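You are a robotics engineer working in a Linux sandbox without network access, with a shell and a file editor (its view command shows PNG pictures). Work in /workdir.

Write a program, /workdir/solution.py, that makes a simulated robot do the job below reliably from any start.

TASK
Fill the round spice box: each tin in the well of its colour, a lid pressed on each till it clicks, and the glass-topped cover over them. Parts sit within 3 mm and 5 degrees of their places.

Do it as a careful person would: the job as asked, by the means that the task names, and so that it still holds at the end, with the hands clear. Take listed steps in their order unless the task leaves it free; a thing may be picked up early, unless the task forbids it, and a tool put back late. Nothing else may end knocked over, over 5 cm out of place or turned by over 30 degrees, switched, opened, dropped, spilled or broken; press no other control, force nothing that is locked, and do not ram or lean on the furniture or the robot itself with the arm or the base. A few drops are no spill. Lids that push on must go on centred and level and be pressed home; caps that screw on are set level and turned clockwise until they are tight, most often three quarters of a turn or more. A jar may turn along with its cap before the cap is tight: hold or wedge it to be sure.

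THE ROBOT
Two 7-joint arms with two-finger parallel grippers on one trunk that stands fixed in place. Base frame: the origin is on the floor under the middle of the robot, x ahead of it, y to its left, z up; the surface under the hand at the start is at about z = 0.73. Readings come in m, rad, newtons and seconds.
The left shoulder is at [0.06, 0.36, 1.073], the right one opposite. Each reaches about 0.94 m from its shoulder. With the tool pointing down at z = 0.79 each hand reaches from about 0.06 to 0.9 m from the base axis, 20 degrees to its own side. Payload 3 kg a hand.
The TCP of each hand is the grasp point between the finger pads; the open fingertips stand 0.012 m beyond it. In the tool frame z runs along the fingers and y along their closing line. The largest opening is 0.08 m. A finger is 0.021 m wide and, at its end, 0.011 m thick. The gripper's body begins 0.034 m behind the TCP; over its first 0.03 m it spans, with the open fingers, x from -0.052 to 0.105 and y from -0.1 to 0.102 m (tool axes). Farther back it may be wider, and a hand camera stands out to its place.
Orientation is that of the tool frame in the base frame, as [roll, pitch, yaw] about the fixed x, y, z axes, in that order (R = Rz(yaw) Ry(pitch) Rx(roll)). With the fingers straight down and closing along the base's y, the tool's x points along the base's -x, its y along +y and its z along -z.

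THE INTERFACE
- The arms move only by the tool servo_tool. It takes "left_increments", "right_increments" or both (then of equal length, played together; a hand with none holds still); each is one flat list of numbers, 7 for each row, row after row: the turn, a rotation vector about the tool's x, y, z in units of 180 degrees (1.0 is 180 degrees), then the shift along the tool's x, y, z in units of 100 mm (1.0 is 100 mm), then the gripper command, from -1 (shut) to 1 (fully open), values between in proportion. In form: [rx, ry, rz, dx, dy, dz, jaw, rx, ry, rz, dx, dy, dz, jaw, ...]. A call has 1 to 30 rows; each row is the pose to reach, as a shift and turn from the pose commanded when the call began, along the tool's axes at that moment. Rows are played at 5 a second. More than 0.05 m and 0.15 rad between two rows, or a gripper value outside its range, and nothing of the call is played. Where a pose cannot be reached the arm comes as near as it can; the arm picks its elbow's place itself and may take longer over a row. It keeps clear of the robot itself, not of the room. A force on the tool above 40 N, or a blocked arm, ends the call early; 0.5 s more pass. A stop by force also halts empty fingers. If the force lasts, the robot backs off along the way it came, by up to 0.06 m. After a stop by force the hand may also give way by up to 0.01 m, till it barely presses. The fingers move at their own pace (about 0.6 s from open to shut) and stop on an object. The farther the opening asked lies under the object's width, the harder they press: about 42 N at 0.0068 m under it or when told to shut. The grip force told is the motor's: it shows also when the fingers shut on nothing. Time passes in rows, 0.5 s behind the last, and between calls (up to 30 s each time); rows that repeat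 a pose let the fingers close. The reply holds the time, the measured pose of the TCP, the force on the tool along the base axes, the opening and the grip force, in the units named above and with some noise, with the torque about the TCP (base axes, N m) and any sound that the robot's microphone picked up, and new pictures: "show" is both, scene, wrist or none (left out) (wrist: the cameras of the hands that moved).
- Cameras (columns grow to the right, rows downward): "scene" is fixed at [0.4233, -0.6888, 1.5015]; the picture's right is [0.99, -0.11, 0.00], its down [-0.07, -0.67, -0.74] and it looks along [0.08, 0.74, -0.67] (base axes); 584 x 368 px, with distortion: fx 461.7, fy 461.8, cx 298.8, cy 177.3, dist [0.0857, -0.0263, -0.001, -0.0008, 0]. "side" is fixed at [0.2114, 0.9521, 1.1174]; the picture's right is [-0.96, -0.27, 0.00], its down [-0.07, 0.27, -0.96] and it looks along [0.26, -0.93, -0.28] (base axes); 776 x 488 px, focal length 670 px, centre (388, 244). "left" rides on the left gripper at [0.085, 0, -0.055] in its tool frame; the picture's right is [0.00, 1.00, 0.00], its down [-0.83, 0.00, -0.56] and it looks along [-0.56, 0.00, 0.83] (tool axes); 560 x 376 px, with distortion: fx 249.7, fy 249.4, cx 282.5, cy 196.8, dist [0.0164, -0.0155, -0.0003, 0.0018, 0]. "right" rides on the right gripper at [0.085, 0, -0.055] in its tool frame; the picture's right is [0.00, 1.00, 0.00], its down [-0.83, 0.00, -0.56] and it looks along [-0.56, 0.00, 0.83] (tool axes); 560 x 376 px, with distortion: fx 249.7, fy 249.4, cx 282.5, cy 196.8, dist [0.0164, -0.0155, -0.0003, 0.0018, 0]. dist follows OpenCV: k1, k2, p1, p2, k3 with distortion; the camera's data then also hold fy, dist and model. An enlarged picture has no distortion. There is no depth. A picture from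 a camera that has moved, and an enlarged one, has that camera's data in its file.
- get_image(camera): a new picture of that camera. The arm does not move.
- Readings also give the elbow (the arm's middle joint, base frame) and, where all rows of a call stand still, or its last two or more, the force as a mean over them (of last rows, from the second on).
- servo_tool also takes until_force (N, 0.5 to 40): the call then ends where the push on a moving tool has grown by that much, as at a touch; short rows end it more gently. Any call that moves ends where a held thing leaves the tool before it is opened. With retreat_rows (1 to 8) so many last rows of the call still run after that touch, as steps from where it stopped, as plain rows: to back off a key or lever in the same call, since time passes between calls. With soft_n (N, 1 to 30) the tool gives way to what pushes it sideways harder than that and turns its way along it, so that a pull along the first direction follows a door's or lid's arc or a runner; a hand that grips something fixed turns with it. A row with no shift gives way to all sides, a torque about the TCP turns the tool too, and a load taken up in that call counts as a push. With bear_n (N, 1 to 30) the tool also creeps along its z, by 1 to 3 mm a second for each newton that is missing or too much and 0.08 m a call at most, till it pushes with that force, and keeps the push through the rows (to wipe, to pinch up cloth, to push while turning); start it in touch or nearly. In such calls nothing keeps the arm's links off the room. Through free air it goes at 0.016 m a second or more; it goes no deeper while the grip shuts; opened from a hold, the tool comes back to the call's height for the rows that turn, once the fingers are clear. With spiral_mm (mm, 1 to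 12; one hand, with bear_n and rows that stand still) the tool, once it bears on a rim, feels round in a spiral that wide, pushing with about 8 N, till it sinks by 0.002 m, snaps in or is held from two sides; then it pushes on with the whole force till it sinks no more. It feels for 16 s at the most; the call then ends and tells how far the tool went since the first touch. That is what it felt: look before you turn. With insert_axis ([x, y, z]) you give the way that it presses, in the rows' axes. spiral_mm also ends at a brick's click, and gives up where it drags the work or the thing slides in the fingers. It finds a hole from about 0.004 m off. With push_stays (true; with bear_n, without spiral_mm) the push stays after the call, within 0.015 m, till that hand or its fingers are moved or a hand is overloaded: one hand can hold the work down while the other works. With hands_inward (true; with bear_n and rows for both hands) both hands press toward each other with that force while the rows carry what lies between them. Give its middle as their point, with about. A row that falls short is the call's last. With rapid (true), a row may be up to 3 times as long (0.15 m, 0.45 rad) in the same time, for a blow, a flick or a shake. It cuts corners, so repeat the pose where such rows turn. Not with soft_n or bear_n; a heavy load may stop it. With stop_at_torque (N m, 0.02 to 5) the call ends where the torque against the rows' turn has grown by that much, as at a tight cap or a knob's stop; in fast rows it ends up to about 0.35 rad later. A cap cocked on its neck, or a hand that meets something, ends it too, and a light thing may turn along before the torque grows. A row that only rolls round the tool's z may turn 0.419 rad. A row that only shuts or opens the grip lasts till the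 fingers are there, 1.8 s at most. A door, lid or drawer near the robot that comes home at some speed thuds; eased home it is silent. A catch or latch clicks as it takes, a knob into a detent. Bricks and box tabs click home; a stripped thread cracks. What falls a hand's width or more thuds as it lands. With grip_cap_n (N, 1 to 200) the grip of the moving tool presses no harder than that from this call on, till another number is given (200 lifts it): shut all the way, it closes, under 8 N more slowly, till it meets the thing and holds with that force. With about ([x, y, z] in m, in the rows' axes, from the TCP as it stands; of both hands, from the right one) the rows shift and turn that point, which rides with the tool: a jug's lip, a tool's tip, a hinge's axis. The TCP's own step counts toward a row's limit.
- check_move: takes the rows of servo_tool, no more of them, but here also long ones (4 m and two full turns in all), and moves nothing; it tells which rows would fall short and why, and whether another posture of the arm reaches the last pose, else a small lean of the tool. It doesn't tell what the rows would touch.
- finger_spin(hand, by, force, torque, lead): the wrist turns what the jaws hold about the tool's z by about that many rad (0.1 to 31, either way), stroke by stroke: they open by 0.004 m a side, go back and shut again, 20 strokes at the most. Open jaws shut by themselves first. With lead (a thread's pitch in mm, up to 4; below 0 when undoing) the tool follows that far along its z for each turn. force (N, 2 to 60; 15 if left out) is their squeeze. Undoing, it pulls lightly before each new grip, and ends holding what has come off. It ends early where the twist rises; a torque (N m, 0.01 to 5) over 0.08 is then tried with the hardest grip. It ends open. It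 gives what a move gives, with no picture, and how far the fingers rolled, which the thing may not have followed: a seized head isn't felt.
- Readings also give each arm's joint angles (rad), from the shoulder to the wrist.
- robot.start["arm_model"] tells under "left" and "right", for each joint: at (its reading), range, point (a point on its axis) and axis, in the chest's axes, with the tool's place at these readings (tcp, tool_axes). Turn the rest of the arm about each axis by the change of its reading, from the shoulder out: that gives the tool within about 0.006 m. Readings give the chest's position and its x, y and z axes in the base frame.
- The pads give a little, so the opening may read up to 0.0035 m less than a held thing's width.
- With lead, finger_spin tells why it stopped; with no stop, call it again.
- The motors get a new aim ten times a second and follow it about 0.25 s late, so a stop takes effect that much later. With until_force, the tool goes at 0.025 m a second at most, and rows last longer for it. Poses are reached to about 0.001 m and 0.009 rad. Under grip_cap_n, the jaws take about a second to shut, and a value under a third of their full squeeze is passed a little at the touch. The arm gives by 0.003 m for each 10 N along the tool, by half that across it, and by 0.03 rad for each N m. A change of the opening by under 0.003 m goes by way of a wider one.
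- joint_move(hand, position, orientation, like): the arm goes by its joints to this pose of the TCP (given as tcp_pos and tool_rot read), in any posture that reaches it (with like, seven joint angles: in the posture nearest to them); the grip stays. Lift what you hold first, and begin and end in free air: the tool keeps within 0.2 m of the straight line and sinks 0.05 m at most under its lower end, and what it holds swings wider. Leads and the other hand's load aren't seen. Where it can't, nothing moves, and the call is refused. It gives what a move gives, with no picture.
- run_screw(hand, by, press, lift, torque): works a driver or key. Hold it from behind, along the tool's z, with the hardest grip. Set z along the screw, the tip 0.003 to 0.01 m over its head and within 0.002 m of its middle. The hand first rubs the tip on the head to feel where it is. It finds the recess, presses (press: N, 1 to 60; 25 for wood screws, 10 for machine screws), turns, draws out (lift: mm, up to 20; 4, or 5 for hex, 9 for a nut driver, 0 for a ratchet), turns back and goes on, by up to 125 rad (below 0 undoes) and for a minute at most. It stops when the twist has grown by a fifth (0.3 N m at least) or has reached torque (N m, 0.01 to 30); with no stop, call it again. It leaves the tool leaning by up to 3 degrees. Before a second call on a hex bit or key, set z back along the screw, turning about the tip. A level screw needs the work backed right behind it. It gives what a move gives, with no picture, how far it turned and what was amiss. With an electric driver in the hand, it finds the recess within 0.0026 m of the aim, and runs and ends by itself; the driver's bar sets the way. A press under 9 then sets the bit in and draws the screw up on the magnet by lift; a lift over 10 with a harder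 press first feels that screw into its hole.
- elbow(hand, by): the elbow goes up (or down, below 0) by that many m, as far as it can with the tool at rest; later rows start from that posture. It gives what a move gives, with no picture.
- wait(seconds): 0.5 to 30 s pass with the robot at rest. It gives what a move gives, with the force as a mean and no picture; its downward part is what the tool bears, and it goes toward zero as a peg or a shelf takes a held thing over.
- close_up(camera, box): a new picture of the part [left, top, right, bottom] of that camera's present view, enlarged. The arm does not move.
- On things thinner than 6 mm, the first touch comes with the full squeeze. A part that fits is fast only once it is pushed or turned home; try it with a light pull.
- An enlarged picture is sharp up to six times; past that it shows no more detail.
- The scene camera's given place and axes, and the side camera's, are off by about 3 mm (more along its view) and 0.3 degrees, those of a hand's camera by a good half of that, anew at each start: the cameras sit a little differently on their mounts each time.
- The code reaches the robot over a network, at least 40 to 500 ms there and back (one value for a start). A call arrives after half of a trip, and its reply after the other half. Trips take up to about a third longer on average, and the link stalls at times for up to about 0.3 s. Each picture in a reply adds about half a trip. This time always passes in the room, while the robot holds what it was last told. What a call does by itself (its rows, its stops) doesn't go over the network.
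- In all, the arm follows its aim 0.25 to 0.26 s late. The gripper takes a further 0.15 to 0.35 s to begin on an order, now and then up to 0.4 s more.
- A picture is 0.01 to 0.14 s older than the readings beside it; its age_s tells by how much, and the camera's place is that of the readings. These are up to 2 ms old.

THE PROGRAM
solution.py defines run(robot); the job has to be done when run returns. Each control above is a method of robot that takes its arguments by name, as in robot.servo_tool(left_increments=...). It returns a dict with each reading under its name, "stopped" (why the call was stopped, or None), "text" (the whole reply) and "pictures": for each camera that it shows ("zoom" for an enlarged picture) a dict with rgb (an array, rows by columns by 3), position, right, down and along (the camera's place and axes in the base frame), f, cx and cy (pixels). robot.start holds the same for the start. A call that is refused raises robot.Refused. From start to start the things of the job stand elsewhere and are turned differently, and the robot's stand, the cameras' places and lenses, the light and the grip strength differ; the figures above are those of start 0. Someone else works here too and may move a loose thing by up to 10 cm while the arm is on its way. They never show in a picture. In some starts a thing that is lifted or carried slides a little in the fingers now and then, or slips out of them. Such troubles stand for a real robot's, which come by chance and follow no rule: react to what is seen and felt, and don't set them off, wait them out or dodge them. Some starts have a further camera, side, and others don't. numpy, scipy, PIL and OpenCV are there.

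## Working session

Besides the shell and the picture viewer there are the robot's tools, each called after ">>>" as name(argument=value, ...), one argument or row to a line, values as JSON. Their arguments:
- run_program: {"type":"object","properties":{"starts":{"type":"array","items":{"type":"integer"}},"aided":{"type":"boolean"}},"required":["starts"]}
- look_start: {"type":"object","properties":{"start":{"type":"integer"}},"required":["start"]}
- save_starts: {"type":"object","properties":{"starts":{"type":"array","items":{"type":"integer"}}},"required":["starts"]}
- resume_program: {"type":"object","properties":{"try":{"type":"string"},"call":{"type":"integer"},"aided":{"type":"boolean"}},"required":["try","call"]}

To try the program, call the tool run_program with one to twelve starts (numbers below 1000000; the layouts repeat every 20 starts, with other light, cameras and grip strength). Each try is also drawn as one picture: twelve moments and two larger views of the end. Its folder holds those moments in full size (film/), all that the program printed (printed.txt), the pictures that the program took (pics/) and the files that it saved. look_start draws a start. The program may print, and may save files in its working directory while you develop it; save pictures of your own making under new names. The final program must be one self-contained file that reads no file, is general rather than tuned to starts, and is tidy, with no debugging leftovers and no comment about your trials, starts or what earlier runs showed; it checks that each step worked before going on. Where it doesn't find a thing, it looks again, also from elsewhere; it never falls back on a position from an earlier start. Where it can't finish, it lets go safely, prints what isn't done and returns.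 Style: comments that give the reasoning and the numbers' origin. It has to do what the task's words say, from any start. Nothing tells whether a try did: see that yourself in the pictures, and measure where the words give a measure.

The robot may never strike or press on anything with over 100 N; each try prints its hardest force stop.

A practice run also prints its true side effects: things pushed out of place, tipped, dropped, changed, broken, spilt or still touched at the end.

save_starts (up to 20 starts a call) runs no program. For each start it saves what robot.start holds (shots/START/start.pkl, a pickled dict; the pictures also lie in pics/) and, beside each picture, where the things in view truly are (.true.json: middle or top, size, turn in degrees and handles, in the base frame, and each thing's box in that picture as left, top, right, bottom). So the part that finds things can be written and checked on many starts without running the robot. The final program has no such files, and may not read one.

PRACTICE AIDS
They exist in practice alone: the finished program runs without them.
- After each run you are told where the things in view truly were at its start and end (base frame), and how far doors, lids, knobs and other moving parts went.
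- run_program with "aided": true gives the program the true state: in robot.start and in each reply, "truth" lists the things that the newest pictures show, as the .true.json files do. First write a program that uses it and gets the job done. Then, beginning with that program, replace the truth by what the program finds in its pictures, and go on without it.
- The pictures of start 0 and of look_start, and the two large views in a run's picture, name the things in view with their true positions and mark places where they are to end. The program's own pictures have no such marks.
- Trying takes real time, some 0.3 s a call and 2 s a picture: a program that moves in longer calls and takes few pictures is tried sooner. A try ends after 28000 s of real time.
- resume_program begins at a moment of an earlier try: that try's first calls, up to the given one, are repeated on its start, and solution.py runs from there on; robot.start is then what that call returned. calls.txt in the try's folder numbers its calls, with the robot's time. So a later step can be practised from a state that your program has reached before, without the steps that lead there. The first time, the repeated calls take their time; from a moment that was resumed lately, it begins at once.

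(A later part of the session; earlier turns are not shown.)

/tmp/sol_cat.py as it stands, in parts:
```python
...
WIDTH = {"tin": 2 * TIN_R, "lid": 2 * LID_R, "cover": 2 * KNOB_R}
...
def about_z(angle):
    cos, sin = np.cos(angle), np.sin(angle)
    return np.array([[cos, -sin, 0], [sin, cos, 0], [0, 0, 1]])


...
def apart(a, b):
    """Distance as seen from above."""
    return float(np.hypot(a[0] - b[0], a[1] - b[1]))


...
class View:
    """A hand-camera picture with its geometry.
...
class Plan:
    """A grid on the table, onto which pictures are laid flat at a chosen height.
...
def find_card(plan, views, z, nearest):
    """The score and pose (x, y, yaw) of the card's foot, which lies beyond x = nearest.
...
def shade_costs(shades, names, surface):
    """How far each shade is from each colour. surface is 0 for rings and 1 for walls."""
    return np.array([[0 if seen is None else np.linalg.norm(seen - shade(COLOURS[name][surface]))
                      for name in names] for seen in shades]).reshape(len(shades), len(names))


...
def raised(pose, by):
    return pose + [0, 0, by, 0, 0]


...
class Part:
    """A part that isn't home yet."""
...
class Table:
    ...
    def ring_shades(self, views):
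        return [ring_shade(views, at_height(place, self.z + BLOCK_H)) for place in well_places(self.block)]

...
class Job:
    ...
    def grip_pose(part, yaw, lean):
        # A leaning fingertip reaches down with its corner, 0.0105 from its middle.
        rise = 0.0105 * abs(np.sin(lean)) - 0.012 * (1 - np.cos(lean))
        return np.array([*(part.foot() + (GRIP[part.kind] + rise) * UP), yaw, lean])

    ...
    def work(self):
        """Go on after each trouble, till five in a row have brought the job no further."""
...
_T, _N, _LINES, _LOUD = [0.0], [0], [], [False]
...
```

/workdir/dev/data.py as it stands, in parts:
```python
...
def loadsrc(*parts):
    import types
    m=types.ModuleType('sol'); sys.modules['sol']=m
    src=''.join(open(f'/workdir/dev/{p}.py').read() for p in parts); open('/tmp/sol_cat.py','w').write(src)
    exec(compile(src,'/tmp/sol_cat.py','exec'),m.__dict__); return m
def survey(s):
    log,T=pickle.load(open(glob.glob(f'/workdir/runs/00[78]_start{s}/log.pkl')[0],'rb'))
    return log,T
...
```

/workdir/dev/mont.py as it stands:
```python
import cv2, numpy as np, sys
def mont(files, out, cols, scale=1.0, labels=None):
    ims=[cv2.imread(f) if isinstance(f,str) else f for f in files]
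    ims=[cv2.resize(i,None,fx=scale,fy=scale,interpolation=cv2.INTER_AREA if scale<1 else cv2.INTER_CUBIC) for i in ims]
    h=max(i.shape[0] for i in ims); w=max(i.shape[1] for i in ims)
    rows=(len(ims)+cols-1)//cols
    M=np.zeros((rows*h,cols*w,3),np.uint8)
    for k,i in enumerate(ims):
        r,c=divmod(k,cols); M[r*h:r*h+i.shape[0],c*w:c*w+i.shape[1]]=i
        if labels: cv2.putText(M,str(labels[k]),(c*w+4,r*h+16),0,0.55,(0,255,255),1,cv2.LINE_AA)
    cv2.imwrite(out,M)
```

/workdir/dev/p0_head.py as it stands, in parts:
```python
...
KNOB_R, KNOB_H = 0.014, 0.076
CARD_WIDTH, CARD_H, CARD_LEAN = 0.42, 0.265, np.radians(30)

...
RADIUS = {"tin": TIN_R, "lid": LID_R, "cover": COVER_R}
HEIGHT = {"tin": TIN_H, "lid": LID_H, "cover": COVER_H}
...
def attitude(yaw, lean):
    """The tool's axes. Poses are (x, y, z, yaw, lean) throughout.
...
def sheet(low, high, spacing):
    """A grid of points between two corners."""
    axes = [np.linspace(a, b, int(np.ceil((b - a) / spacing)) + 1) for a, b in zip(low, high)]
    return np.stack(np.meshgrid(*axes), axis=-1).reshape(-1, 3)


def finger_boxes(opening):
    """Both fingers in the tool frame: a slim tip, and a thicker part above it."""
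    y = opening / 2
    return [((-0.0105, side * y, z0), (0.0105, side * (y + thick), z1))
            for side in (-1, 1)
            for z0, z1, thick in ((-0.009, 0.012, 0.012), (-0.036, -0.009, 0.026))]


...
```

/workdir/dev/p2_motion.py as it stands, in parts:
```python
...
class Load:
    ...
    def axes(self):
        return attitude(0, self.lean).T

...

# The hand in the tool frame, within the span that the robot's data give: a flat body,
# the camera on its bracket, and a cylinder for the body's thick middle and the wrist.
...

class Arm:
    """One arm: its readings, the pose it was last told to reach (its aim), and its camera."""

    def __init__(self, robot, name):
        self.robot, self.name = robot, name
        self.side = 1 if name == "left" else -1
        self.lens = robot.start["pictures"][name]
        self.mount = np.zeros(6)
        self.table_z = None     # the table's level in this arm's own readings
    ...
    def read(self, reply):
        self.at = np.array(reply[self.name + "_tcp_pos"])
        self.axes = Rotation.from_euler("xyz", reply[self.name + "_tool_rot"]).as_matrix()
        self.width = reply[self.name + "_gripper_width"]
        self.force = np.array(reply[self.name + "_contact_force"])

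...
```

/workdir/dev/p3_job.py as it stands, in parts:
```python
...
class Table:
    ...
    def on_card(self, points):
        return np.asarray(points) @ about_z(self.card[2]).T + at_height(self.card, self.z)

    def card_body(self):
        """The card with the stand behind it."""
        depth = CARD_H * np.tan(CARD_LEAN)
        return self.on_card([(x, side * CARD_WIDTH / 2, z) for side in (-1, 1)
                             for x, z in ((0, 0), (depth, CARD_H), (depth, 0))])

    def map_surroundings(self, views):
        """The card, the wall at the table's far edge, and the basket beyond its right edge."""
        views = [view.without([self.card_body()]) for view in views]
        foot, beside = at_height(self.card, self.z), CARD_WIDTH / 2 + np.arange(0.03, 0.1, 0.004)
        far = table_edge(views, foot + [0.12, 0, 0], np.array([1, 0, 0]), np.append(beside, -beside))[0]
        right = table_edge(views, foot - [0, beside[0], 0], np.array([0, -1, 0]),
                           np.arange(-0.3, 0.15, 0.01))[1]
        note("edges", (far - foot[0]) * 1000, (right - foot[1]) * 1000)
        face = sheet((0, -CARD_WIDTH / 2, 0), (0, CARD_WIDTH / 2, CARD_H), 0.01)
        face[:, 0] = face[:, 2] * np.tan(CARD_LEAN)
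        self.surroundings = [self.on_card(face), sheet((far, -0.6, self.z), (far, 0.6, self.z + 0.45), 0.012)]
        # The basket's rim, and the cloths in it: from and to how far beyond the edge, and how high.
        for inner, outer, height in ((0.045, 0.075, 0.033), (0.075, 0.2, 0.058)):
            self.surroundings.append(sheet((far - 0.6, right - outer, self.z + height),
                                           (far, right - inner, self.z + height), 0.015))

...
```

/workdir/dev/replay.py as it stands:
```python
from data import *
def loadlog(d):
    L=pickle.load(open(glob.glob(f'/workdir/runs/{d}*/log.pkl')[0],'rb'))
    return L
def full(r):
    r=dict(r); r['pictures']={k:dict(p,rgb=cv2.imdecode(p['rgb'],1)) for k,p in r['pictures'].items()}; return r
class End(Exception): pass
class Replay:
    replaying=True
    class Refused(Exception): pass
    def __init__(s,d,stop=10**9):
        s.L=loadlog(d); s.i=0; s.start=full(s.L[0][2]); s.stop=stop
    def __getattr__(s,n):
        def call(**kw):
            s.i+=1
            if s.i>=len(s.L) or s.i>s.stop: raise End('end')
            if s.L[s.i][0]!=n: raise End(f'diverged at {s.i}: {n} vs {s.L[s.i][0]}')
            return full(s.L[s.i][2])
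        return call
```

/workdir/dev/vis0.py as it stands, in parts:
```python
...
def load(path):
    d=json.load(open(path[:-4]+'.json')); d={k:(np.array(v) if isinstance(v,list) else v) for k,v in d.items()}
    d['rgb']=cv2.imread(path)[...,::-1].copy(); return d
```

```bash
cd /workdir/runs; ls 016_start64; cat 016_start64/printed.txt; cd ../dev; cat data.py; ls; cat > t19.py <<'E'
from replay import *
S=loadsrc('p0_head','p1_vision','p2_motion','p3_job','p9_dev'); S._LOUD[0]=False
mb=S.measure_block
def spy(view,kind,pose,z):
    r=mb(view,kind,pose,z); print(R.i,pose.round(4),None if r is None else r.round(4)); return r
S.measure_block=spy
R=Replay('016_start64',112)
try: S.Job(R).work()
except End as e: print(e)
E
python3 t19.py
```

```text
calls.txt
film
film.png
log.pkl
notes.txt
pics
printed.txt
solution.py
troubles 1 calls 304 pictures 61 real 905s cpu 108s
import sys,glob,pickle,numpy as np,cv2,time
sys.path.insert(0,'/workdir/dev')
from mont import mont
def loadsrc(*parts):
    import types
    m=types.ModuleType('sol'); sys.modules['sol']=m
    src=''.join(open(f'/workdir/dev/{p}.py').read() for p in parts); open('/tmp/sol_cat.py','w').write(src)
    exec(compile(src,'/tmp/sol_cat.py','exec'),m.__dict__); return m
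def survey(s):
    log,T=pickle.load(open(glob.glob(f'/workdir/runs/00[78]_start{s}/log.pkl')[0],'rb'))
    return log,T
def grabbed(S,d):
    out=[]
    for n,i,vd,a,r in pickle.load(open(f'/tmp/grab_{d}.pkl','rb')):
        v=S.View.__new__(S.View); v.__dict__.update(vd); v.rgb=np.float32(v.rgb); out.append((n,i,v,a,r))
    return out
def draw(S,v,rims,n=48):
    im=np.uint8(np.clip(1.3*v.rgb[...,::-1]*(0.6+0.4*v.clear[...,None]),0,255)).copy()
    for c,A,r,_ in rims:
        for u in v.project(c+r*S.unit_circle(n)@A.T): cv2.circle(im,(int(u[0]+.5),int(u[1]+.5)),1,(0,255,0),-1)
    return im
base0.py
build.sh
cards.pkl
cols.pkl
data.py
edges.pkl
grab.py
m0.png
m1.png
mont.py
mounts.pkl
old1
p0_head.py
p1_vision.py
p2_motion.py
p3_job.py
p9_dev.py
replay.py
stats.py
t1.py
t10.py
t11.py
t12.py
t13.py
t14.py
t15.py
t16.py
t17.py
t18.py
t2.py
t3.py
t4.py
t5.py
t5b.py
t5c.py
t6.py
t7.py
t8.py
t9.py
truth.py
vis0.py
47 [ 0.4055 -0.028   0.4969] [ 0.4037 -0.0288  0.4983]
62 [ 0.4037 -0.0288  0.4983] [ 0.4034 -0.0294  0.4978]
78 [ 0.4034 -0.0294  0.4978] [ 0.4038 -0.0283  0.496 ]
94 [ 0.4038 -0.0283  0.496 ] [ 0.4033 -0.0285  0.4982]
109 [ 0.4033 -0.0285  0.4982] [0.3458 0.0079 0.4992]
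end
```

```bash
cd /workdir/runs; grep -nE "TROUBLE|block [0-9]" 010_start42/notes.txt 010_start42/printed.txt | head; grep -hE "TROUBLE" */notes.txt | cut -d' ' -f3- | sort | uniq -c | sort -rn
```

```text
010_start42/printed.txt:3:63 block 0.84 [452.00 78.50 464.07]
010_start42/printed.txt:16:95 TROUBLE the block is no longer where it was
010_start42/printed.txt:18:127 block 0.85 [414.50 104.00 464.07]
010_start42/printed.txt:66:247 TROUBLE the left arm fell short
010_start42/printed.txt:67:256 TROUBLE the left arm fell short
010_start42/printed.txt:68:276 block 0.77 [414.50 104.00 462.04]
010_start42/printed.txt:116:401 TROUBLE the left arm fell short
010_start42/printed.txt:117:424 block 0.80 [414.50 104.00 462.11]
010_start42/printed.txt:125:447 TROUBLE the left arm fell short
010_start42/printed.txt:126:470 block 0.78 [414.50 104.00 462.11]
     13 TROUBLE the hand touched something beside a lid
      8 TROUBLE the left arm fell short
      8 TROUBLE no grip on a tin is clear and in reach
      7 TROUBLE the left hand has no clear way
      5 TROUBLE the tin slipped out of the left hand
      4 TROUBLE the hand touched something beside a tin
      4 TROUBLE a tin doesn't go home
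      3 TROUBLE a tin is no longer where it was seen
      2 TROUBLE the right arm fell short
      1 TROUBLE the block is no longer where it was
      1 TROUBLE a tin has tipped in the fingers
```

```bash
cd /workdir/dev; mkdir -p old2; cp p*.py old2/; python3 - <<'E'
import re
s=open('p2_motion.py').read()
a=s.index('# The hand in the tool frame, within'); b=s.index('class Arm:')
s=s[:a]+'''# The hand in the tool frame, within the span that the robot's data give and checked by
# touch. Body and wrist are slabs with round ends: half length, radius, from z, to z.
HAND_SLABS = [(0.055, 0.052, -0.11, -0.034), (0.0, 0.052, -0.4, -0.034)]
CAMERA_BOX = ((0.0, -0.022, -0.16), (0.107, 0.022, -0.045))


def clearance(points, pose, opening, load=None):
    """The least gap between the obstacles' points and the hand at this pose, with its load."""
    def gap(beyond):
        return (np.linalg.norm(beyond.clip(0), axis=1) + beyond.max(1).clip(None, 0)).min(initial=0.05)

    def slab_gap(q, half, radius, low, high):
        x, y, z = q.T
        return gap(np.column_stack([np.hypot(x, (abs(y) - half).clip(0)) - radius,
                                    np.maximum(low - z, z - high)]))

    q = (points - pose[:3]) @ attitude(*pose[3:])
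    q = q[(abs(q[:, :2]) < 0.15).all(1) & (q[:, 2] < 0.12)]
    gaps = [gap(np.maximum(np.minimum(a, b) - q, q - np.maximum(a, b)))
            for a, b in [CAMERA_BOX] + finger_boxes(opening)]
    gaps += [slab_gap(q, *slab) for slab in HAND_SLABS]
    if load:
        gaps.append(slab_gap((q - load.top) @ load.axes(), 0, RADIUS[load.kind], -HEIGHT[load.kind], 0))
    return min(gaps)


'''+s[b:]
open('p2_motion.py','w').write(s)
s=open('p3_job.py').read()
old=s[s.index("        face = sheet((0, -CARD_WIDTH / 2, 0)"):s.index("        # The basket's rim")]
new='''        # The card's face and the two sides of its stand: a box, sheared to a wedge.
        wedge = sheet((0, -CARD_WIDTH / 2, 0), (CARD_DEPTH, CARD_WIDTH / 2, CARD_H), 0.01)
        wedge = wedge[(wedge[:, 0] == 0) | (abs(wedge[:, 1]) == CARD_WIDTH / 2)]
        wedge[:, 0] += (CARD_DEPTH - wedge[:, 0]) * wedge[:, 2] / CARD_H
        self.surroundings = [self.on_card(wedge), sheet((far, -0.6, self.z), (far, 0.6, self.z + 0.45), 0.012)]
'''
s=s.replace(old,new)
s=s.replace('''        depth = CARD_H * np.tan(CARD_LEAN)
        return self.on_card([(x, side * CARD_WIDTH / 2, z) for side in (-1, 1)
                             for x, z in ((0, 0), (depth, CARD_H), (depth, 0))])''','''        return self.on_card([(x, side * CARD_WIDTH / 2, z) for side in (-1, 1)
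                             for x, z in ((0, 0), (CARD_DEPTH, CARD_H), (CARD_DEPTH, 0))])''')
open('p3_job.py','w').write(s)
s=open('p0_head.py').read()
s=s.replace("CARD_WIDTH, CARD_H, CARD_LEAN = 0.42, 0.265, np.radians(30)","CARD_WIDTH, CARD_H, CARD_DEPTH = 0.42, 0.265, 0.153     # it leans back by 30 degrees")
open('p0_head.py','w').write(s)
E
grep -n CARD_LEAN p*.py; nproc; for g in "21 22 23 24 25" "26 27 28 29 30" "31 32 33 34 35" "36 37 38 39 40"; do python3 t16.py $g > /tmp/t16_${g:0:2}.txt 2>&1 & done; wait; cat /tmp/t16_21.txt /tmp/t16_26.txt /tmp/t16_31.txt /tmp/t16_36.txt
```

```text
2
1 51s
   tin yellow [0.364 0.264] left [-35.00 -2.86] 9.34 0.68 stops 1,1 set -40 7
   tin white [0.358 0.186] left [0.000 0.000] 46.13 0.42 stops 1,1 set 0 4
2 51s
   tin yellow [0.361 0.350] left [0.00 -8.59] 16.98 0.62 stops 1,1 set 20 6
   tin white [0.377 0.256] left [0.000 0.000] 20.09 0.60 stops 1,1 set 0 4
   lid None [0.621 0.078] right [-30.00 -2.86] 8.97 0 stops 1,1 set -30 6
   lid None [0.733 -0.229] right [65.00 0.00] 10.22 0 stops 1,1 set 25 4
3 56s
   tin green [0.407 0.236] left [-35.00 0.00] 12.10 0.05 stops 1,1 set -35 9
   tin yellow [0.319 0.289] right [0.000 0.000] 12.65 0 stops 1,1 set -30 8
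   tin white [0.309 0.199] right [0.000 0.000] 18.87 0 stops 1,1 set -25 4
   lid None [0.685 -0.284] right [80.00 0.00] 10.46 0 stops 2,3 set 40 6
4 53s
   tin yellow [0.277 0.222] right [0.000 0.000] 34.13 0 stops 1,1 set -35 6
   tin white [0.373 0.143] left [0.000 0.000] 17.00 0 stops 1,1 set 0 4
   lid None [0.575 -0.021] left [0.00 -2.86] 8.94 0 stops 1,1 set 25 6
5 58s
   tin red [0.811 0.252] left [-90.00 17.19] 2.33 0 stops 2,2 set -30 6
   tin white [0.422 0.231] left [0.000 0.000] 31.09 0 stops 1,1 set 0 4
   lid None [0.661 0.109] left [30.00 -2.86] 8.64 0 stops 1,1 set 35 5
   lid None [0.658 0.034] right [0.00 -2.86] 8.23 0 stops 1,1 set -25 6
   lid None [0.824 -0.261] right [90.00 14.32] 8.70 0.26 stops 2,3 set 85 5
6 50s
   tin yellow [0.308 0.217] left [-20.00 -11.46] 19.84 0.69 stops 1,1 set -40 8
   tin white [0.338 0.132] left [0.000 0.000] 17.00 0.19 stops 1,1 set 0 4
   lid None [0.580 0.139] left [-40.00 0.00] 10.46 0 stops 1,1 set -30 6
   cover None [0.371 -0.267] right [0.00 -2.86] 50.00 0.75 stops 1,1 set 0 20
7 47s
   tin yellow [0.309 0.210] left [-20.00 -11.46] 10.93 0.62 stops 1,1 set -40 9
   tin red [0.661 0.213] left [-45.00 2.86] 8.80 0 stops 1,1 set -25 8
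   tin white [0.323 0.129] left [0.000 0.000] 17.00 0.34 stops 1,1 set 0 4
   lid None [0.658 -0.315] right [65.00 2.86] 7.92 0 stops 1,1 set 85 5
8 57s
   tin white [0.417 0.105] left [0.000 0.000] 39.06 0 stops 1,1 set 0 4
   lid None [0.730 -0.056] right [0.00 -2.86] 8.66 0 stops 1,1 set -25 6
   lid None [0.847 -0.357] right [85.00 0.00] 11.47 0.84 stops 2,2 set 35 5
9 56s
   tin white [0.682 0.248] left [0.000 0.000] 17.39 0 stops 1,1 set 0 4
   lid None [0.793 0.325] left [-80.00 0.00] 8.65 0 stops 3,2 set -90 8
   lid None [0.667 0.173] left [60.00 0.00] 10.48 0 stops 1,1 set 35 5
   lid None [0.684 0.103] left [0.00 -2.86] 9.13 0 stops 1,1 set -30 6
   lid None [0.688 -0.066] right [-20.00 -5.73] 7.20 0 stops 1,1 set 35 5
10 57s
   tin yellow [0.322 0.247] left [-20.00 -11.46] 12.51 0.70 stops 1,1 set -35 6
   tin white [0.308 0.157] left [0.00 -2.86] 36.85 0.68 stops 1,1 set -30 5
   lid None [0.685 0.219] left [-65.00 0.00] 8.77 0 stops 1,1 set -30 7
   lid None [0.582 0.081] left [-25.00 0.00] 6.40 0 stops 1,1 set -90 7
   lid None [0.581 0.007] left [0.00 -2.86] 8.49 0 stops 1,1 set -25 5
   lid None [0.574 -0.313] right [-5.00 -2.86] 8.58 0 stops 1,1 set 35 5
   lid None [0.690 -0.345] right [75.00 0.00] 8.57 0 stops 2,2 set 90 5
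11 54s
   tin yellow [0.357 0.359] left [0.00 -8.59] 20.29 0.68 stops 1,1 set 10 6
   tin white [0.386 0.265] left [0.000 0.000] 17.14 0.51 stops 1,1 set 0 4
   lid None [0.730 0.342] left [-60.00 0.00] 10.34 0 stops 1,1 set -40 6
   lid None [0.635 -0.076] right [35.00 0.00] 9.51 0 stops 1,1 set 25 6
12 52s
   tin red [0.877 0.283] left [-65.00 17.19] 0.84 0.89 stops 3,1 set -30 6
   tin white [0.482 0.230] left [0.000 0.000] 20.47 0 stops 1,1 set 0 4
   lid None [0.737 0.160] left [25.00 -2.86] 7.01 0 stops 1,1 set 35 5
   lid None [0.730 0.088] left [0.00 -2.86] 8.36 0 stops 1,1 set -25 6
   lid None [0.847 -0.263] right [75.00 2.86] 10.96 0.90 stops 2,3 set 35 5
13 56s
   tin yellow [0.374 0.282] left [0.00 -2.86] 21.02 0.60 stops 1,1 set -35 8
   tin black [0.728 0.280] left [-80.00 2.86] 7.93 0 stops 3,3 set 35 7
   tin white [0.343 0.189] left [0.000 0.000] 20.10 0.64 stops 1,1 set 0 4
   lid None [0.743 -0.296] right [40.00 0.00] 7.95 0 stops 1,1 set 35 6
14 57s
   lid None [0.671 0.083] left [0.00 -2.86] 8.19 0 stops 1,1 set -20 6
   lid None [0.672 0.006] right [-40.00 -2.86] 9.05 0 stops 1,1 set -20 6
   lid None [0.670 -0.182] right [0.00 -5.73] 9.03 0 stops 1,1 set 40 6
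   lid None [0.787 -0.242] right [80.00 0.00] 9.29 0 stops 2,3 set 35 4
15 55s
   tin yellow [0.380 0.355] left [0.00 -2.86] 29.09 0.65 stops 1,1 set -35 8
   tin purple [0.782 0.311] left [-75.00 17.19] 8.79 0 stops 2,3 set -75 9
   tin white [0.369 0.236] left [0.000 0.000] 20.37 0.61 stops 1,1 set 0 4
   lid None [0.626 0.080] left [0.00 -2.86] 8.52 0 stops 1,1 set -25 6
   lid None [0.622 0.002] right [-25.00 -2.86] 7.59 0 stops 1,1 set -25 6
   lid None [0.762 -0.258] right [65.00 0.00] 10.76 0 stops 2,2 set 90 5
16 55s
   tin yellow [0.321 0.241] left [-10.00 -11.46] 19.47 0.69 stops 1,1 set -40 9
   tin white [0.337 0.145] left [0.000 0.000] 17.24 0.33 stops 1,1 set 0 4
   lid None [0.582 -0.008] left [0.00 -2.86] 9.00 0 stops 1,1 set -30 5
   lid None [0.586 -0.101] right [-35.00 -2.86] 8.96 0 stops 1,1 set -30 5
   lid None [0.705 -0.323] right [55.00 0.00] 8.96 0 stops 1,1 set 30 4
17 47s
   tin yellow [0.324 0.267] right [-30.00 0.00] 8.28 0 stops 1,1 set -35 8
   tin red [0.668 0.268] left [-35.00 0.00] 11.18 0 stops 1,1 set -25 7
   tin white [0.328 0.194] left [0.00 -5.73] 13.00 0.61 stops 1,1 set -30 6
   lid None [0.683 -0.305] right [90.00 0.00] 9.26 0 stops 2,2 set 90 5
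18 57s
   tin white [0.418 0.239] left [0.000 0.000] 17.00 0 stops 1,1 set 0 4
   lid None [0.680 0.093] left [0.00 -2.86] 9.82 0 stops 1,1 set -30 6
19 55s
   tin black [0.738 0.144] left [-80.00 2.86] 8.27 0 stops 3,1 set 35 8
   tin white [0.365 0.095] left [0.000 0.000] 18.95 0 stops 1,1 set 0 4
   lid None [0.596 -0.093] right [0.00 -2.86] 8.16 0 stops 1,1 set 30 5
   lid None [0.732 -0.391] right [80.00 5.73] 8.48 0 stops 3,3 set 85 5
0 53s
   tin yellow [0.378 0.341] left [0.00 -2.86] 21.43 0.67 stops 1,1 set -30 7
   tin white [0.353 0.245] left [0.00 -5.73] 21.70 0.59 stops 1,1 set -25 6
   lid None [0.752 -0.253] right [60.00 0.00] 9.97 0 stops 1,1 set 35 4
```

```bash
cd /workdir/dev; cat > t20.py <<'E'
from data import *
import matplotlib
E
python3 -c "import matplotlib" ; cat > t20.py <<'E'
from data import *
S=loadsrc('p0_head','p1_vision','p2_motion','p3_job','p9_dev')
C=pickle.load(open('cards.pkl','rb')); E=pickle.load(open('edges.pkl','rb'))
print(type(E), list(E.items())[:3] if isinstance(E,dict) else E[:3])
im=np.full((800,1000,3),255,np.uint8)
def px(p): return (int(500-p[1]*1000),int(250-p[0]*1000))
cv2.rectangle(im,px((0,0.21)),px((0.153,-0.21)),(0,0,0),1); cv2.line(im,px((0.2,0.5)),px((0.2,-0.5)),(0,0,0),1)
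for s in range(21,41):
    log,T=survey(s); c=C[s]; out=[]
    for x in T:
        k='tin' if x['name'].endswith('tin') else 'lid' if 'lid' in x['name'] else 'cover' if 'cover' in x['name'] else 'block' if 'block' in x['name'] or 'box' in x['name'] else None
        if not k: continue
        q=(np.array([*x['centre'][:2],0])-[*c[:2],0])@S.about_z(c[2])
        cv2.circle(im,px(q),4 if k in('tin','lid') else 9,dict(tin=(0,0,255),lid=(255,0,0),cover=(0,160,0),block=(0,0,0))[k],-1 if k in('tin','lid') else 1)
        if q[0]>-0.02: out.append(f'{k} ({q[0]:.3f},{abs(q[1])-0.21:.3f})')
    print(s%20,c.round(3),*out)
cv2.imwrite('m0.png',im)
E
python3 t20.py
```

```text
<class 'dict'> [(21, (np.float64(0.8940000000000003), np.float64(-0.4079999999999996))), (22, (np.float64(0.8960000000000004), np.float64(-0.3089999999999995))), (23, (np.float64(0.8450000000000003), np.float64(-0.35999999999999954)))]
1 [ 0.706 -0.038  0.   ]
2 [0.696 0.048 0.044] tin (0.048,0.104) lid (0.025,0.068)
3 [ 0.64  -0.006 -0.026] tin (-0.003,0.071) lid (0.052,0.067)
4 [ 0.648 -0.14   0.044] tin (0.021,0.181)
5 [ 0.734 -0.002  0.017] tin (0.081,0.043) lid (0.085,0.051)
6 [ 0.646 -0.054  0.   ] tin (-0.006,0.083)
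7 [ 0.646 -0.048 -0.009] tin (0.013,0.051) lid (0.014,0.057)
8 [ 0.79  -0.08  -0.017] lid (0.062,0.066)
9 [ 0.75   0.052 -0.017] lid (0.038,0.064)
10 [ 0.64  -0.068  0.017] lid (0.050,0.076) lid (0.045,0.068)
11 [ 0.704  0.064 -0.017] lid (0.021,0.068) lid (0.028,0.108)
12 [0.796 0.016 0.   ] tin (0.081,0.057) lid (-0.017,0.058) lid (0.051,0.069)
13 [0.696 0.012 0.017] tin (0.037,0.057) lid (0.042,0.099)
14 [0.742 0.032 0.017] tin (0.015,0.082) lid (0.040,0.065)
15 [0.678 0.038 0.   ] tin (0.104,0.063) lid (0.084,0.086)
16 [ 0.652 -0.024  0.   ] tin (-0.002,0.047) lid (0.053,0.089)
17 [ 0.64  -0.034  0.009] tin (0.031,0.092) lid (0.041,0.061)
18 [0.744 0.068 0.   ] lid (-0.007,0.085)
19 [ 0.7   -0.124  0.   ] tin (0.038,0.058) lid (0.032,0.057)
0 [ 0.696  0.044 -0.009] tin (0.013,0.096) lid (0.059,0.087)Traceback (most recent call last):
  File "<string>", line 1, in <module>
    import matplotlib
ModuleNotFoundError: No module named 'matplotlib'
```

View /workdir/dev/m0.png

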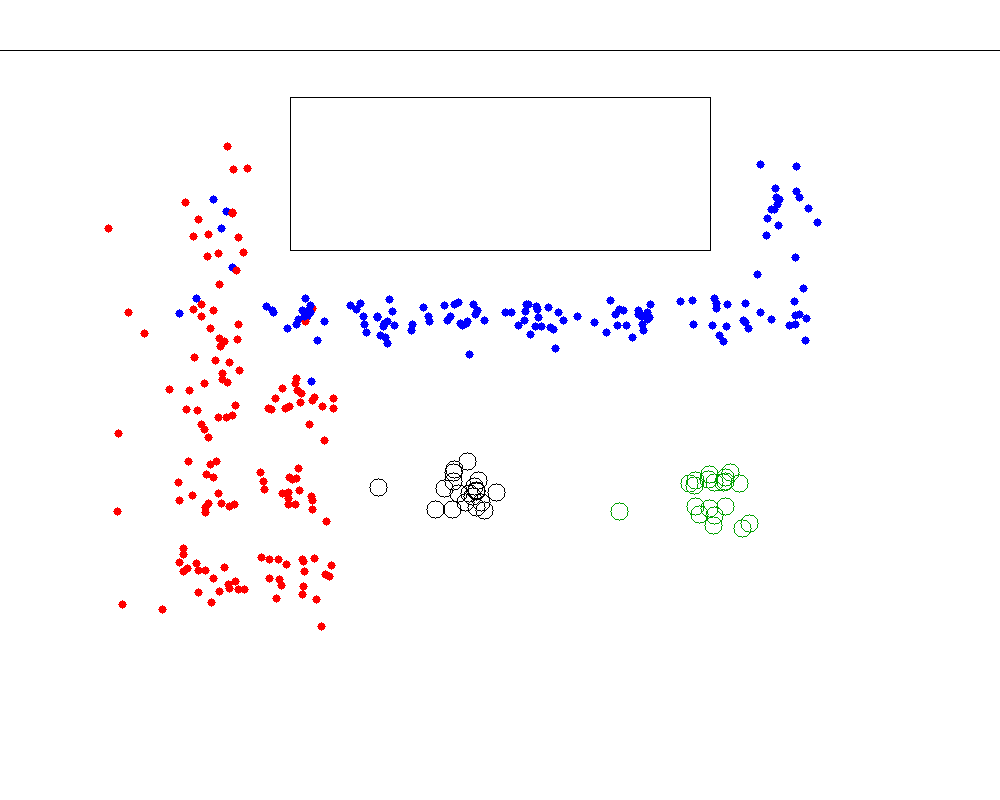

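```bash
cd /workdir/dev; cat > t21.py <<'E'
from data import *
import itertools
S=loadsrc('p0_head','p1_vision','p2_motion','p3_job','p9_dev')
W,H,D=S.CARD_WIDTH,S.CARD_H,S.CARD_DEPTH
wedge = S.sheet((0,-W/2,0),(D,W/2,H),0.01); wedge=wedge[(wedge[:,0]==0)|(abs(wedge[:,1])==W/2)]; wedge[:,0]+=(D-wedge[:,0])*wedge[:,2]/H
wedge=wedge[wedge[:,1]>0.1]
P=np.vstack([wedge,S.sheet((0.2,0.05,0),(0.2,0.5,0.4),0.012),S.sheet((-0.1,0.15,0),(0.2,0.5,0),0.01)-[0,0,0.006]])
for kind in('tin','lid'):
  for x in (0.05,0.08,0.1,0.12,0.14):
    row=[]
    for y in (0.035,0.045,0.06,0.08):
        part=S.Part(kind,np.array([x,0.21+y,S.HEIGHT[kind]])); best=[]
        pts=P if kind=='tin' else P-[0,0,0.004]*(P[:,2:]<0)
        for lean in (0.15,0.3,0.45,0.6,0.75):
            g=max((min(S.clearance(pts,p,S.WIDTH[kind]+S.PLAY) for p in (q,S.raised(q,0.07))),yaw) for yaw in range(-100,-20,5) for q in [S.Job.grip_pose(part,np.radians(yaw),lean)])
            best.append(f'{g[0]*1000:3.0f}/{-g[1]:<3d}')
        row.append(' '.join(best))
    print(kind,x,' | '.join(row))
E
python3 t21.py
```

```text
tin 0.05  -8/80   -1/80    4/80   12/80   10/90  |  -0/85    5/90   14/80   22/80   10/90  |  14/90   20/90   28/85   26/90    9/75  |  33/85   33/90   33/90   26/90    9/75 
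tin 0.08  -9/90   -2/90    3/90   11/90   10/90  |  -1/90    5/90   13/90   17/80   10/90  |  13/90   14/80   19/75   24/70    9/55  |  17/70   21/65   25/65   26/55    9/55 
tin 0.1  -9/90   -6/85   -3/80    1/75    6/70  |  -6/85   -4/80   -0/75    4/70    9/65  |  -3/75    0/70    5/65    8/65    9/55  |   3/60    6/55   13/55   17/55    9/55 
tin 0.12 -22/75  -18/70  -15/65   -9/65   -6/65  | -20/70  -15/65  -12/65   -8/60   -2/60  | -15/60  -10/55   -5/55   -2/55    0/55  |  -6/45   -2/45    2/45    7/45    9/45 
tin 0.14 -33/75  -30/60  -25/55  -19/55  -15/55  | -31/55  -26/55  -20/50  -16/50  -11/50  | -24/45  -19/45  -14/45  -10/45   -5/45  | -15/30  -11/35   -6/35   -2/35    1/35 
lid 0.05 -10/90   -3/90    4/90    6/90   -5/90  |  -1/90    6/90   13/90    6/90   -5/90  |  13/90   13/90   14/90    7/90   -7/75  |  13/85   13/90   14/90    7/90   -7/75 
lid 0.08 -10/90   -3/90    4/90    6/90   -5/90  |  -1/90    6/90   13/90    6/90   -5/90  |  13/90   13/85   13/75    7/90   -7/75  |  13/85   13/75   13/75    7/90   -6/30 
lid 0.1 -10/90   -6/85   -3/80   -2/75   -6/85  |  -6/85   -4/80   -0/75    2/70   -6/85  |  -3/75    0/70    3/70    6/65   -6/75  |   3/60    7/55   12/55    6/45   -6/30 
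lid 0.12 -22/75  -19/70  -16/70  -11/65   -7/65  | -20/70  -15/65  -12/65   -7/60   -7/60  | -15/60  -10/55   -6/55   -2/55   -7/55  |  -6/45   -1/45    3/45    6/45   -6/30 
lid 0.14 -34/65  -30/60  -25/55  -19/55  -14/55  | -31/55  -26/55  -20/55  -16/50  -11/50  | -25/45  -19/45  -14/45  -10/45   -7/45  | -16/30  -11/35   -6/35   -2/35   -7/30 
```

```bash
cd /workdir/dev; cat > t22.py <<'E'
from replay import *
np.set_printoptions(suppress=True,precision=2,linewidth=200)
S=loadsrc(*[f'old2/{p}' for p in ('p0_head','p1_vision','p2_motion','p3_job','p9_dev')])
mb=S.measure_block
def spy(view,kind,pose,z):
    r=mb(view,kind,pose,z)
    if kind=='well' and r is not None:
        t=J.table; old=t.block; t.block=r if S.apart(r,pose)<0.02 else pose; sh=t.ring_shades([view]); t.block=old
        names=[w.colour for w in t.wells]; c=S.shade_costs(sh,names,0); seen=[s is not None for s in sh]
        print(R.i,np.where(seen,c.diagonal(),np.nan),'best is own:',[int(c[k].argmin()==k) for k in range(7) if seen[k]],'mean %.2f'%c.diagonal()[seen].mean(), 'off mean %.2f'%(c[seen].sum()/6/sum(seen)))
    return r
S.measure_block=spy
for d in sys.argv[1:]:
    R=Replay(d,260); J=S.Job(R); print(d)
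    try: J.work()
    except End as e: print(e)
    L=R.L
    V=[S.View(full(r)['pictures'][k['camera']],np.zeros(6),0.08) for c,k,r in L if c=='get_image'][:2]
    print('card from first two',S.find_card(S.Plan((0.15,-0.55),(1.0,0.55),0.0015),V,0.73,J.table.block[0]+0.106),J.table.card)
    for h in('left','right'):
        print(h,[np.round(r[h+'_joint angles'],2) for c,k,r in L if h+'_increments' in k and c=='servo_tool' and abs(abs(r[h+'_tcp_pos'][1])-0.52)<0.005][:1])
E
python3 t22.py 016_start63 016_start64 016_start68 > /tmp/a.txt & python3 t22.py 016_start72 016_start75 011_start43 > /tmp/b.txt; wait; cat /tmp/a.txt /tmp/b.txt
```

```text
016_start63
47 [0.32 0.17 0.08 0.23 0.28 0.22  nan] best is own: [1, 1, 1, 1, 1, 1] mean 0.22 off mean 1.18
62 [0.9  0.55 0.09  nan  nan 0.29 0.21] best is own: [1, 1, 1, 1, 1] mean 0.41 off mean 1.37
78 [ nan 0.23 0.09  nan 0.14 0.13 0.07] best is own: [1, 1, 1, 1, 1] mean 0.13 off mean 1.13
94 [ nan  nan 0.06 0.09 0.33 0.24  nan] best is own: [1, 1, 1, 1] mean 0.18 off mean 1.09
109 [0.23  nan 0.08 0.18 0.28  nan  nan] best is own: [1, 1, 1, 1] mean 0.19 off mean 1.12
124 [ nan  nan 0.11 0.46 0.66  nan  nan] best is own: [1, 1, 1] mean 0.41 off mean 1.28
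140 [0.72  nan 0.07 0.37 0.19 0.37  nan] best is own: [1, 1, 1, 1, 1] mean 0.34 off mean 1.19
end
card from first two (np.float32(0.7276098), array([ 0.64, -0.  , -0.03])) [ 0.64 -0.01 -0.03]
left [array([-0.13, -0.64, -0.36,  2.75, -0.25,  1.01, -0.29])]
right [array([-0.11, -0.65, -0.38,  2.76, -0.27,  1.02, -0.27])]
016_start64
47 [0.44  nan 0.1  0.1  0.22 0.26  nan] best is own: [1, 1, 1, 1, 1] mean 0.22 off mean 1.18
62 [0.78 0.55 0.11  nan  nan 0.3  0.29] best is own: [1, 1, 1, 1, 1] mean 0.41 off mean 1.39
78 [0.17 0.21 0.11  nan 0.21 0.13 0.18] best is own: [1, 1, 1, 1, 1, 1] mean 0.17 off mean 1.13
94 [0.24  nan 0.1  0.11 0.31 0.31  nan] best is own: [1, 1, 1, 1, 1] mean 0.21 off mean 1.10
109 [ nan  nan 0.09 0.11 0.23  nan  nan] best is own: [1, 1, 1] mean 0.14 off mean 1.04
144 [ nan  nan 0.16 0.27 0.33  nan  nan] best is own: [1, 1, 1] mean 0.25 off mean 1.11
159 [ nan  nan 0.2  0.42 0.71  nan  nan] best is own: [1, 1, 1] mean 0.44 off mean 1.27
174 [0.99  nan 0.17 0.97 0.61 0.64  nan] best is own: [1, 1, 1, 1, 1] mean 0.67 off mean 1.50
end
card from first two (np.float32(0.7585674), array([ 0.65, -0.17,  0.07])) [ 0.65 -0.13  0.05]
left [array([-0.13, -0.65, -0.36,  2.76, -0.26,  1.02, -0.28])]
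right [array([-0.11, -0.66, -0.38,  2.76, -0.27,  1.02, -0.27])]
016_start68
46 [0.36 0.23 0.06 0.09 0.16 0.15  nan] best is own: [1, 1, 1, 1, 1, 1] mean 0.17 off mean 1.17
61 [0.72 0.53 0.11  nan  nan 0.12 0.28] best is own: [1, 1, 1, 1, 1] mean 0.35 off mean 1.33
103 [ nan 0.17 0.08  nan 0.17 0.09 0.18] best is own: [1, 1, 1, 1, 1] mean 0.14 off mean 1.14
118 [0.22  nan 0.06 0.11 0.35 0.23  nan] best is own: [1, 1, 1, 1, 1] mean 0.19 off mean 1.10
133 [0.22  nan 0.06 0.18 0.18  nan  nan] best is own: [1, 1, 1, 1] mean 0.16 off mean 1.11
148 [ nan  nan 0.06 0.35 0.32  nan  nan] best is own: [1, 1, 1] mean 0.24 off mean 1.15
163 [0.78  nan 0.45 0.91 0.72 0.62 0.44] best is own: [1, 1, 1, 1, 1, 1] mean 0.65 off mean 1.47
end
card from first two (np.float32(0.76463526), array([ 0.79, -0.08, -0.02])) [ 0.79 -0.08 -0.02]
left [array([-0.12, -0.67, -0.37,  2.76, -0.27,  1.03, -0.28])]
right [array([-0.17, -0.64, -0.32,  2.75, -0.22,  1.02, -0.32])]
016_start72
47 [0.38 0.14 0.08 0.07 0.19 0.16  nan] best is own: [1, 1, 1, 1, 1, 1] mean 0.17 off mean 1.14
62 [0.58 0.36 0.02  nan  nan 0.08 0.11] best is own: [1, 1, 1, 1, 1] mean 0.23 off mean 1.21
77 [ nan 0.24 0.14  nan 0.08 0.12 0.1 ] best is own: [1, 1, 1, 1, 1] mean 0.13 off mean 1.12
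116 [0.2  0.31 0.11  nan 0.11 0.15 0.36] best is own: [1, 1, 1, 1, 1, 1] mean 0.21 off mean 1.18
131 [0.24  nan 0.09 0.19 0.24  nan  nan] best is own: [1, 1, 1, 1] mean 0.19 off mean 1.10
146 [ nan  nan 0.15 0.33 0.43  nan  nan] best is own: [1, 1, 1] mean 0.30 off mean 1.16
188 [0.85  nan 0.4  0.42 0.79 0.65  nan] best is own: [1, 1, 1, 1, 1] mean 0.62 off mean 1.38
end
card from first two (np.float32(0.76999724), array([ 0.8 ,  0.01, -0.01])) [0.8  0.01 0.01]
left [array([-0.18, -0.63, -0.3 ,  2.75, -0.21,  1.01, -0.32])]
right [array([-0.06, -0.66, -0.42,  2.76, -0.3 ,  1.02, -0.24])]
016_start75
Not seen: tin
Not seen: tin
83 [0.37 0.17 0.03 0.03 0.26 0.23  nan] best is own: [1, 1, 1, 1, 1, 1] mean 0.18 off mean 1.18
Not seen: tin
Not seen: tin
156 [0.24 0.39 0.1   nan  nan 0.38 0.32] best is own: [1, 1, 1, 1, 1] mean 0.29 off mean 1.30
171 [ nan 0.22 0.11  nan 0.1  0.24 0.21] best is own: [1, 1, 1, 1, 1] mean 0.18 off mean 1.19
186 [0.35  nan 0.1  0.12 0.26 0.36  nan] best is own: [1, 1, 1, 1, 1] mean 0.24 off mean 1.11
201 [ nan  nan 0.11 0.23 0.34  nan  nan] best is own: [1, 1, 1] mean 0.23 off mean 1.11
Not seen: tin
end
card from first two (np.float32(0.5913559), array([0.68, 0.04, 0.01])) [0.68 0.04 0.  ]
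left [array([-0.16, -0.64, -0.32,  2.76, -0.22,  1.02, -0.31])]
right [array([-0.04, -0.67, -0.45,  2.76, -0.32,  1.03, -0.23])]
011_start43
diverged at 16: get_image vs servo_tool
card from first two (np.float32(0.60799223), array([ 0.54,  0.34, -0.03])) None
left []
right []
```

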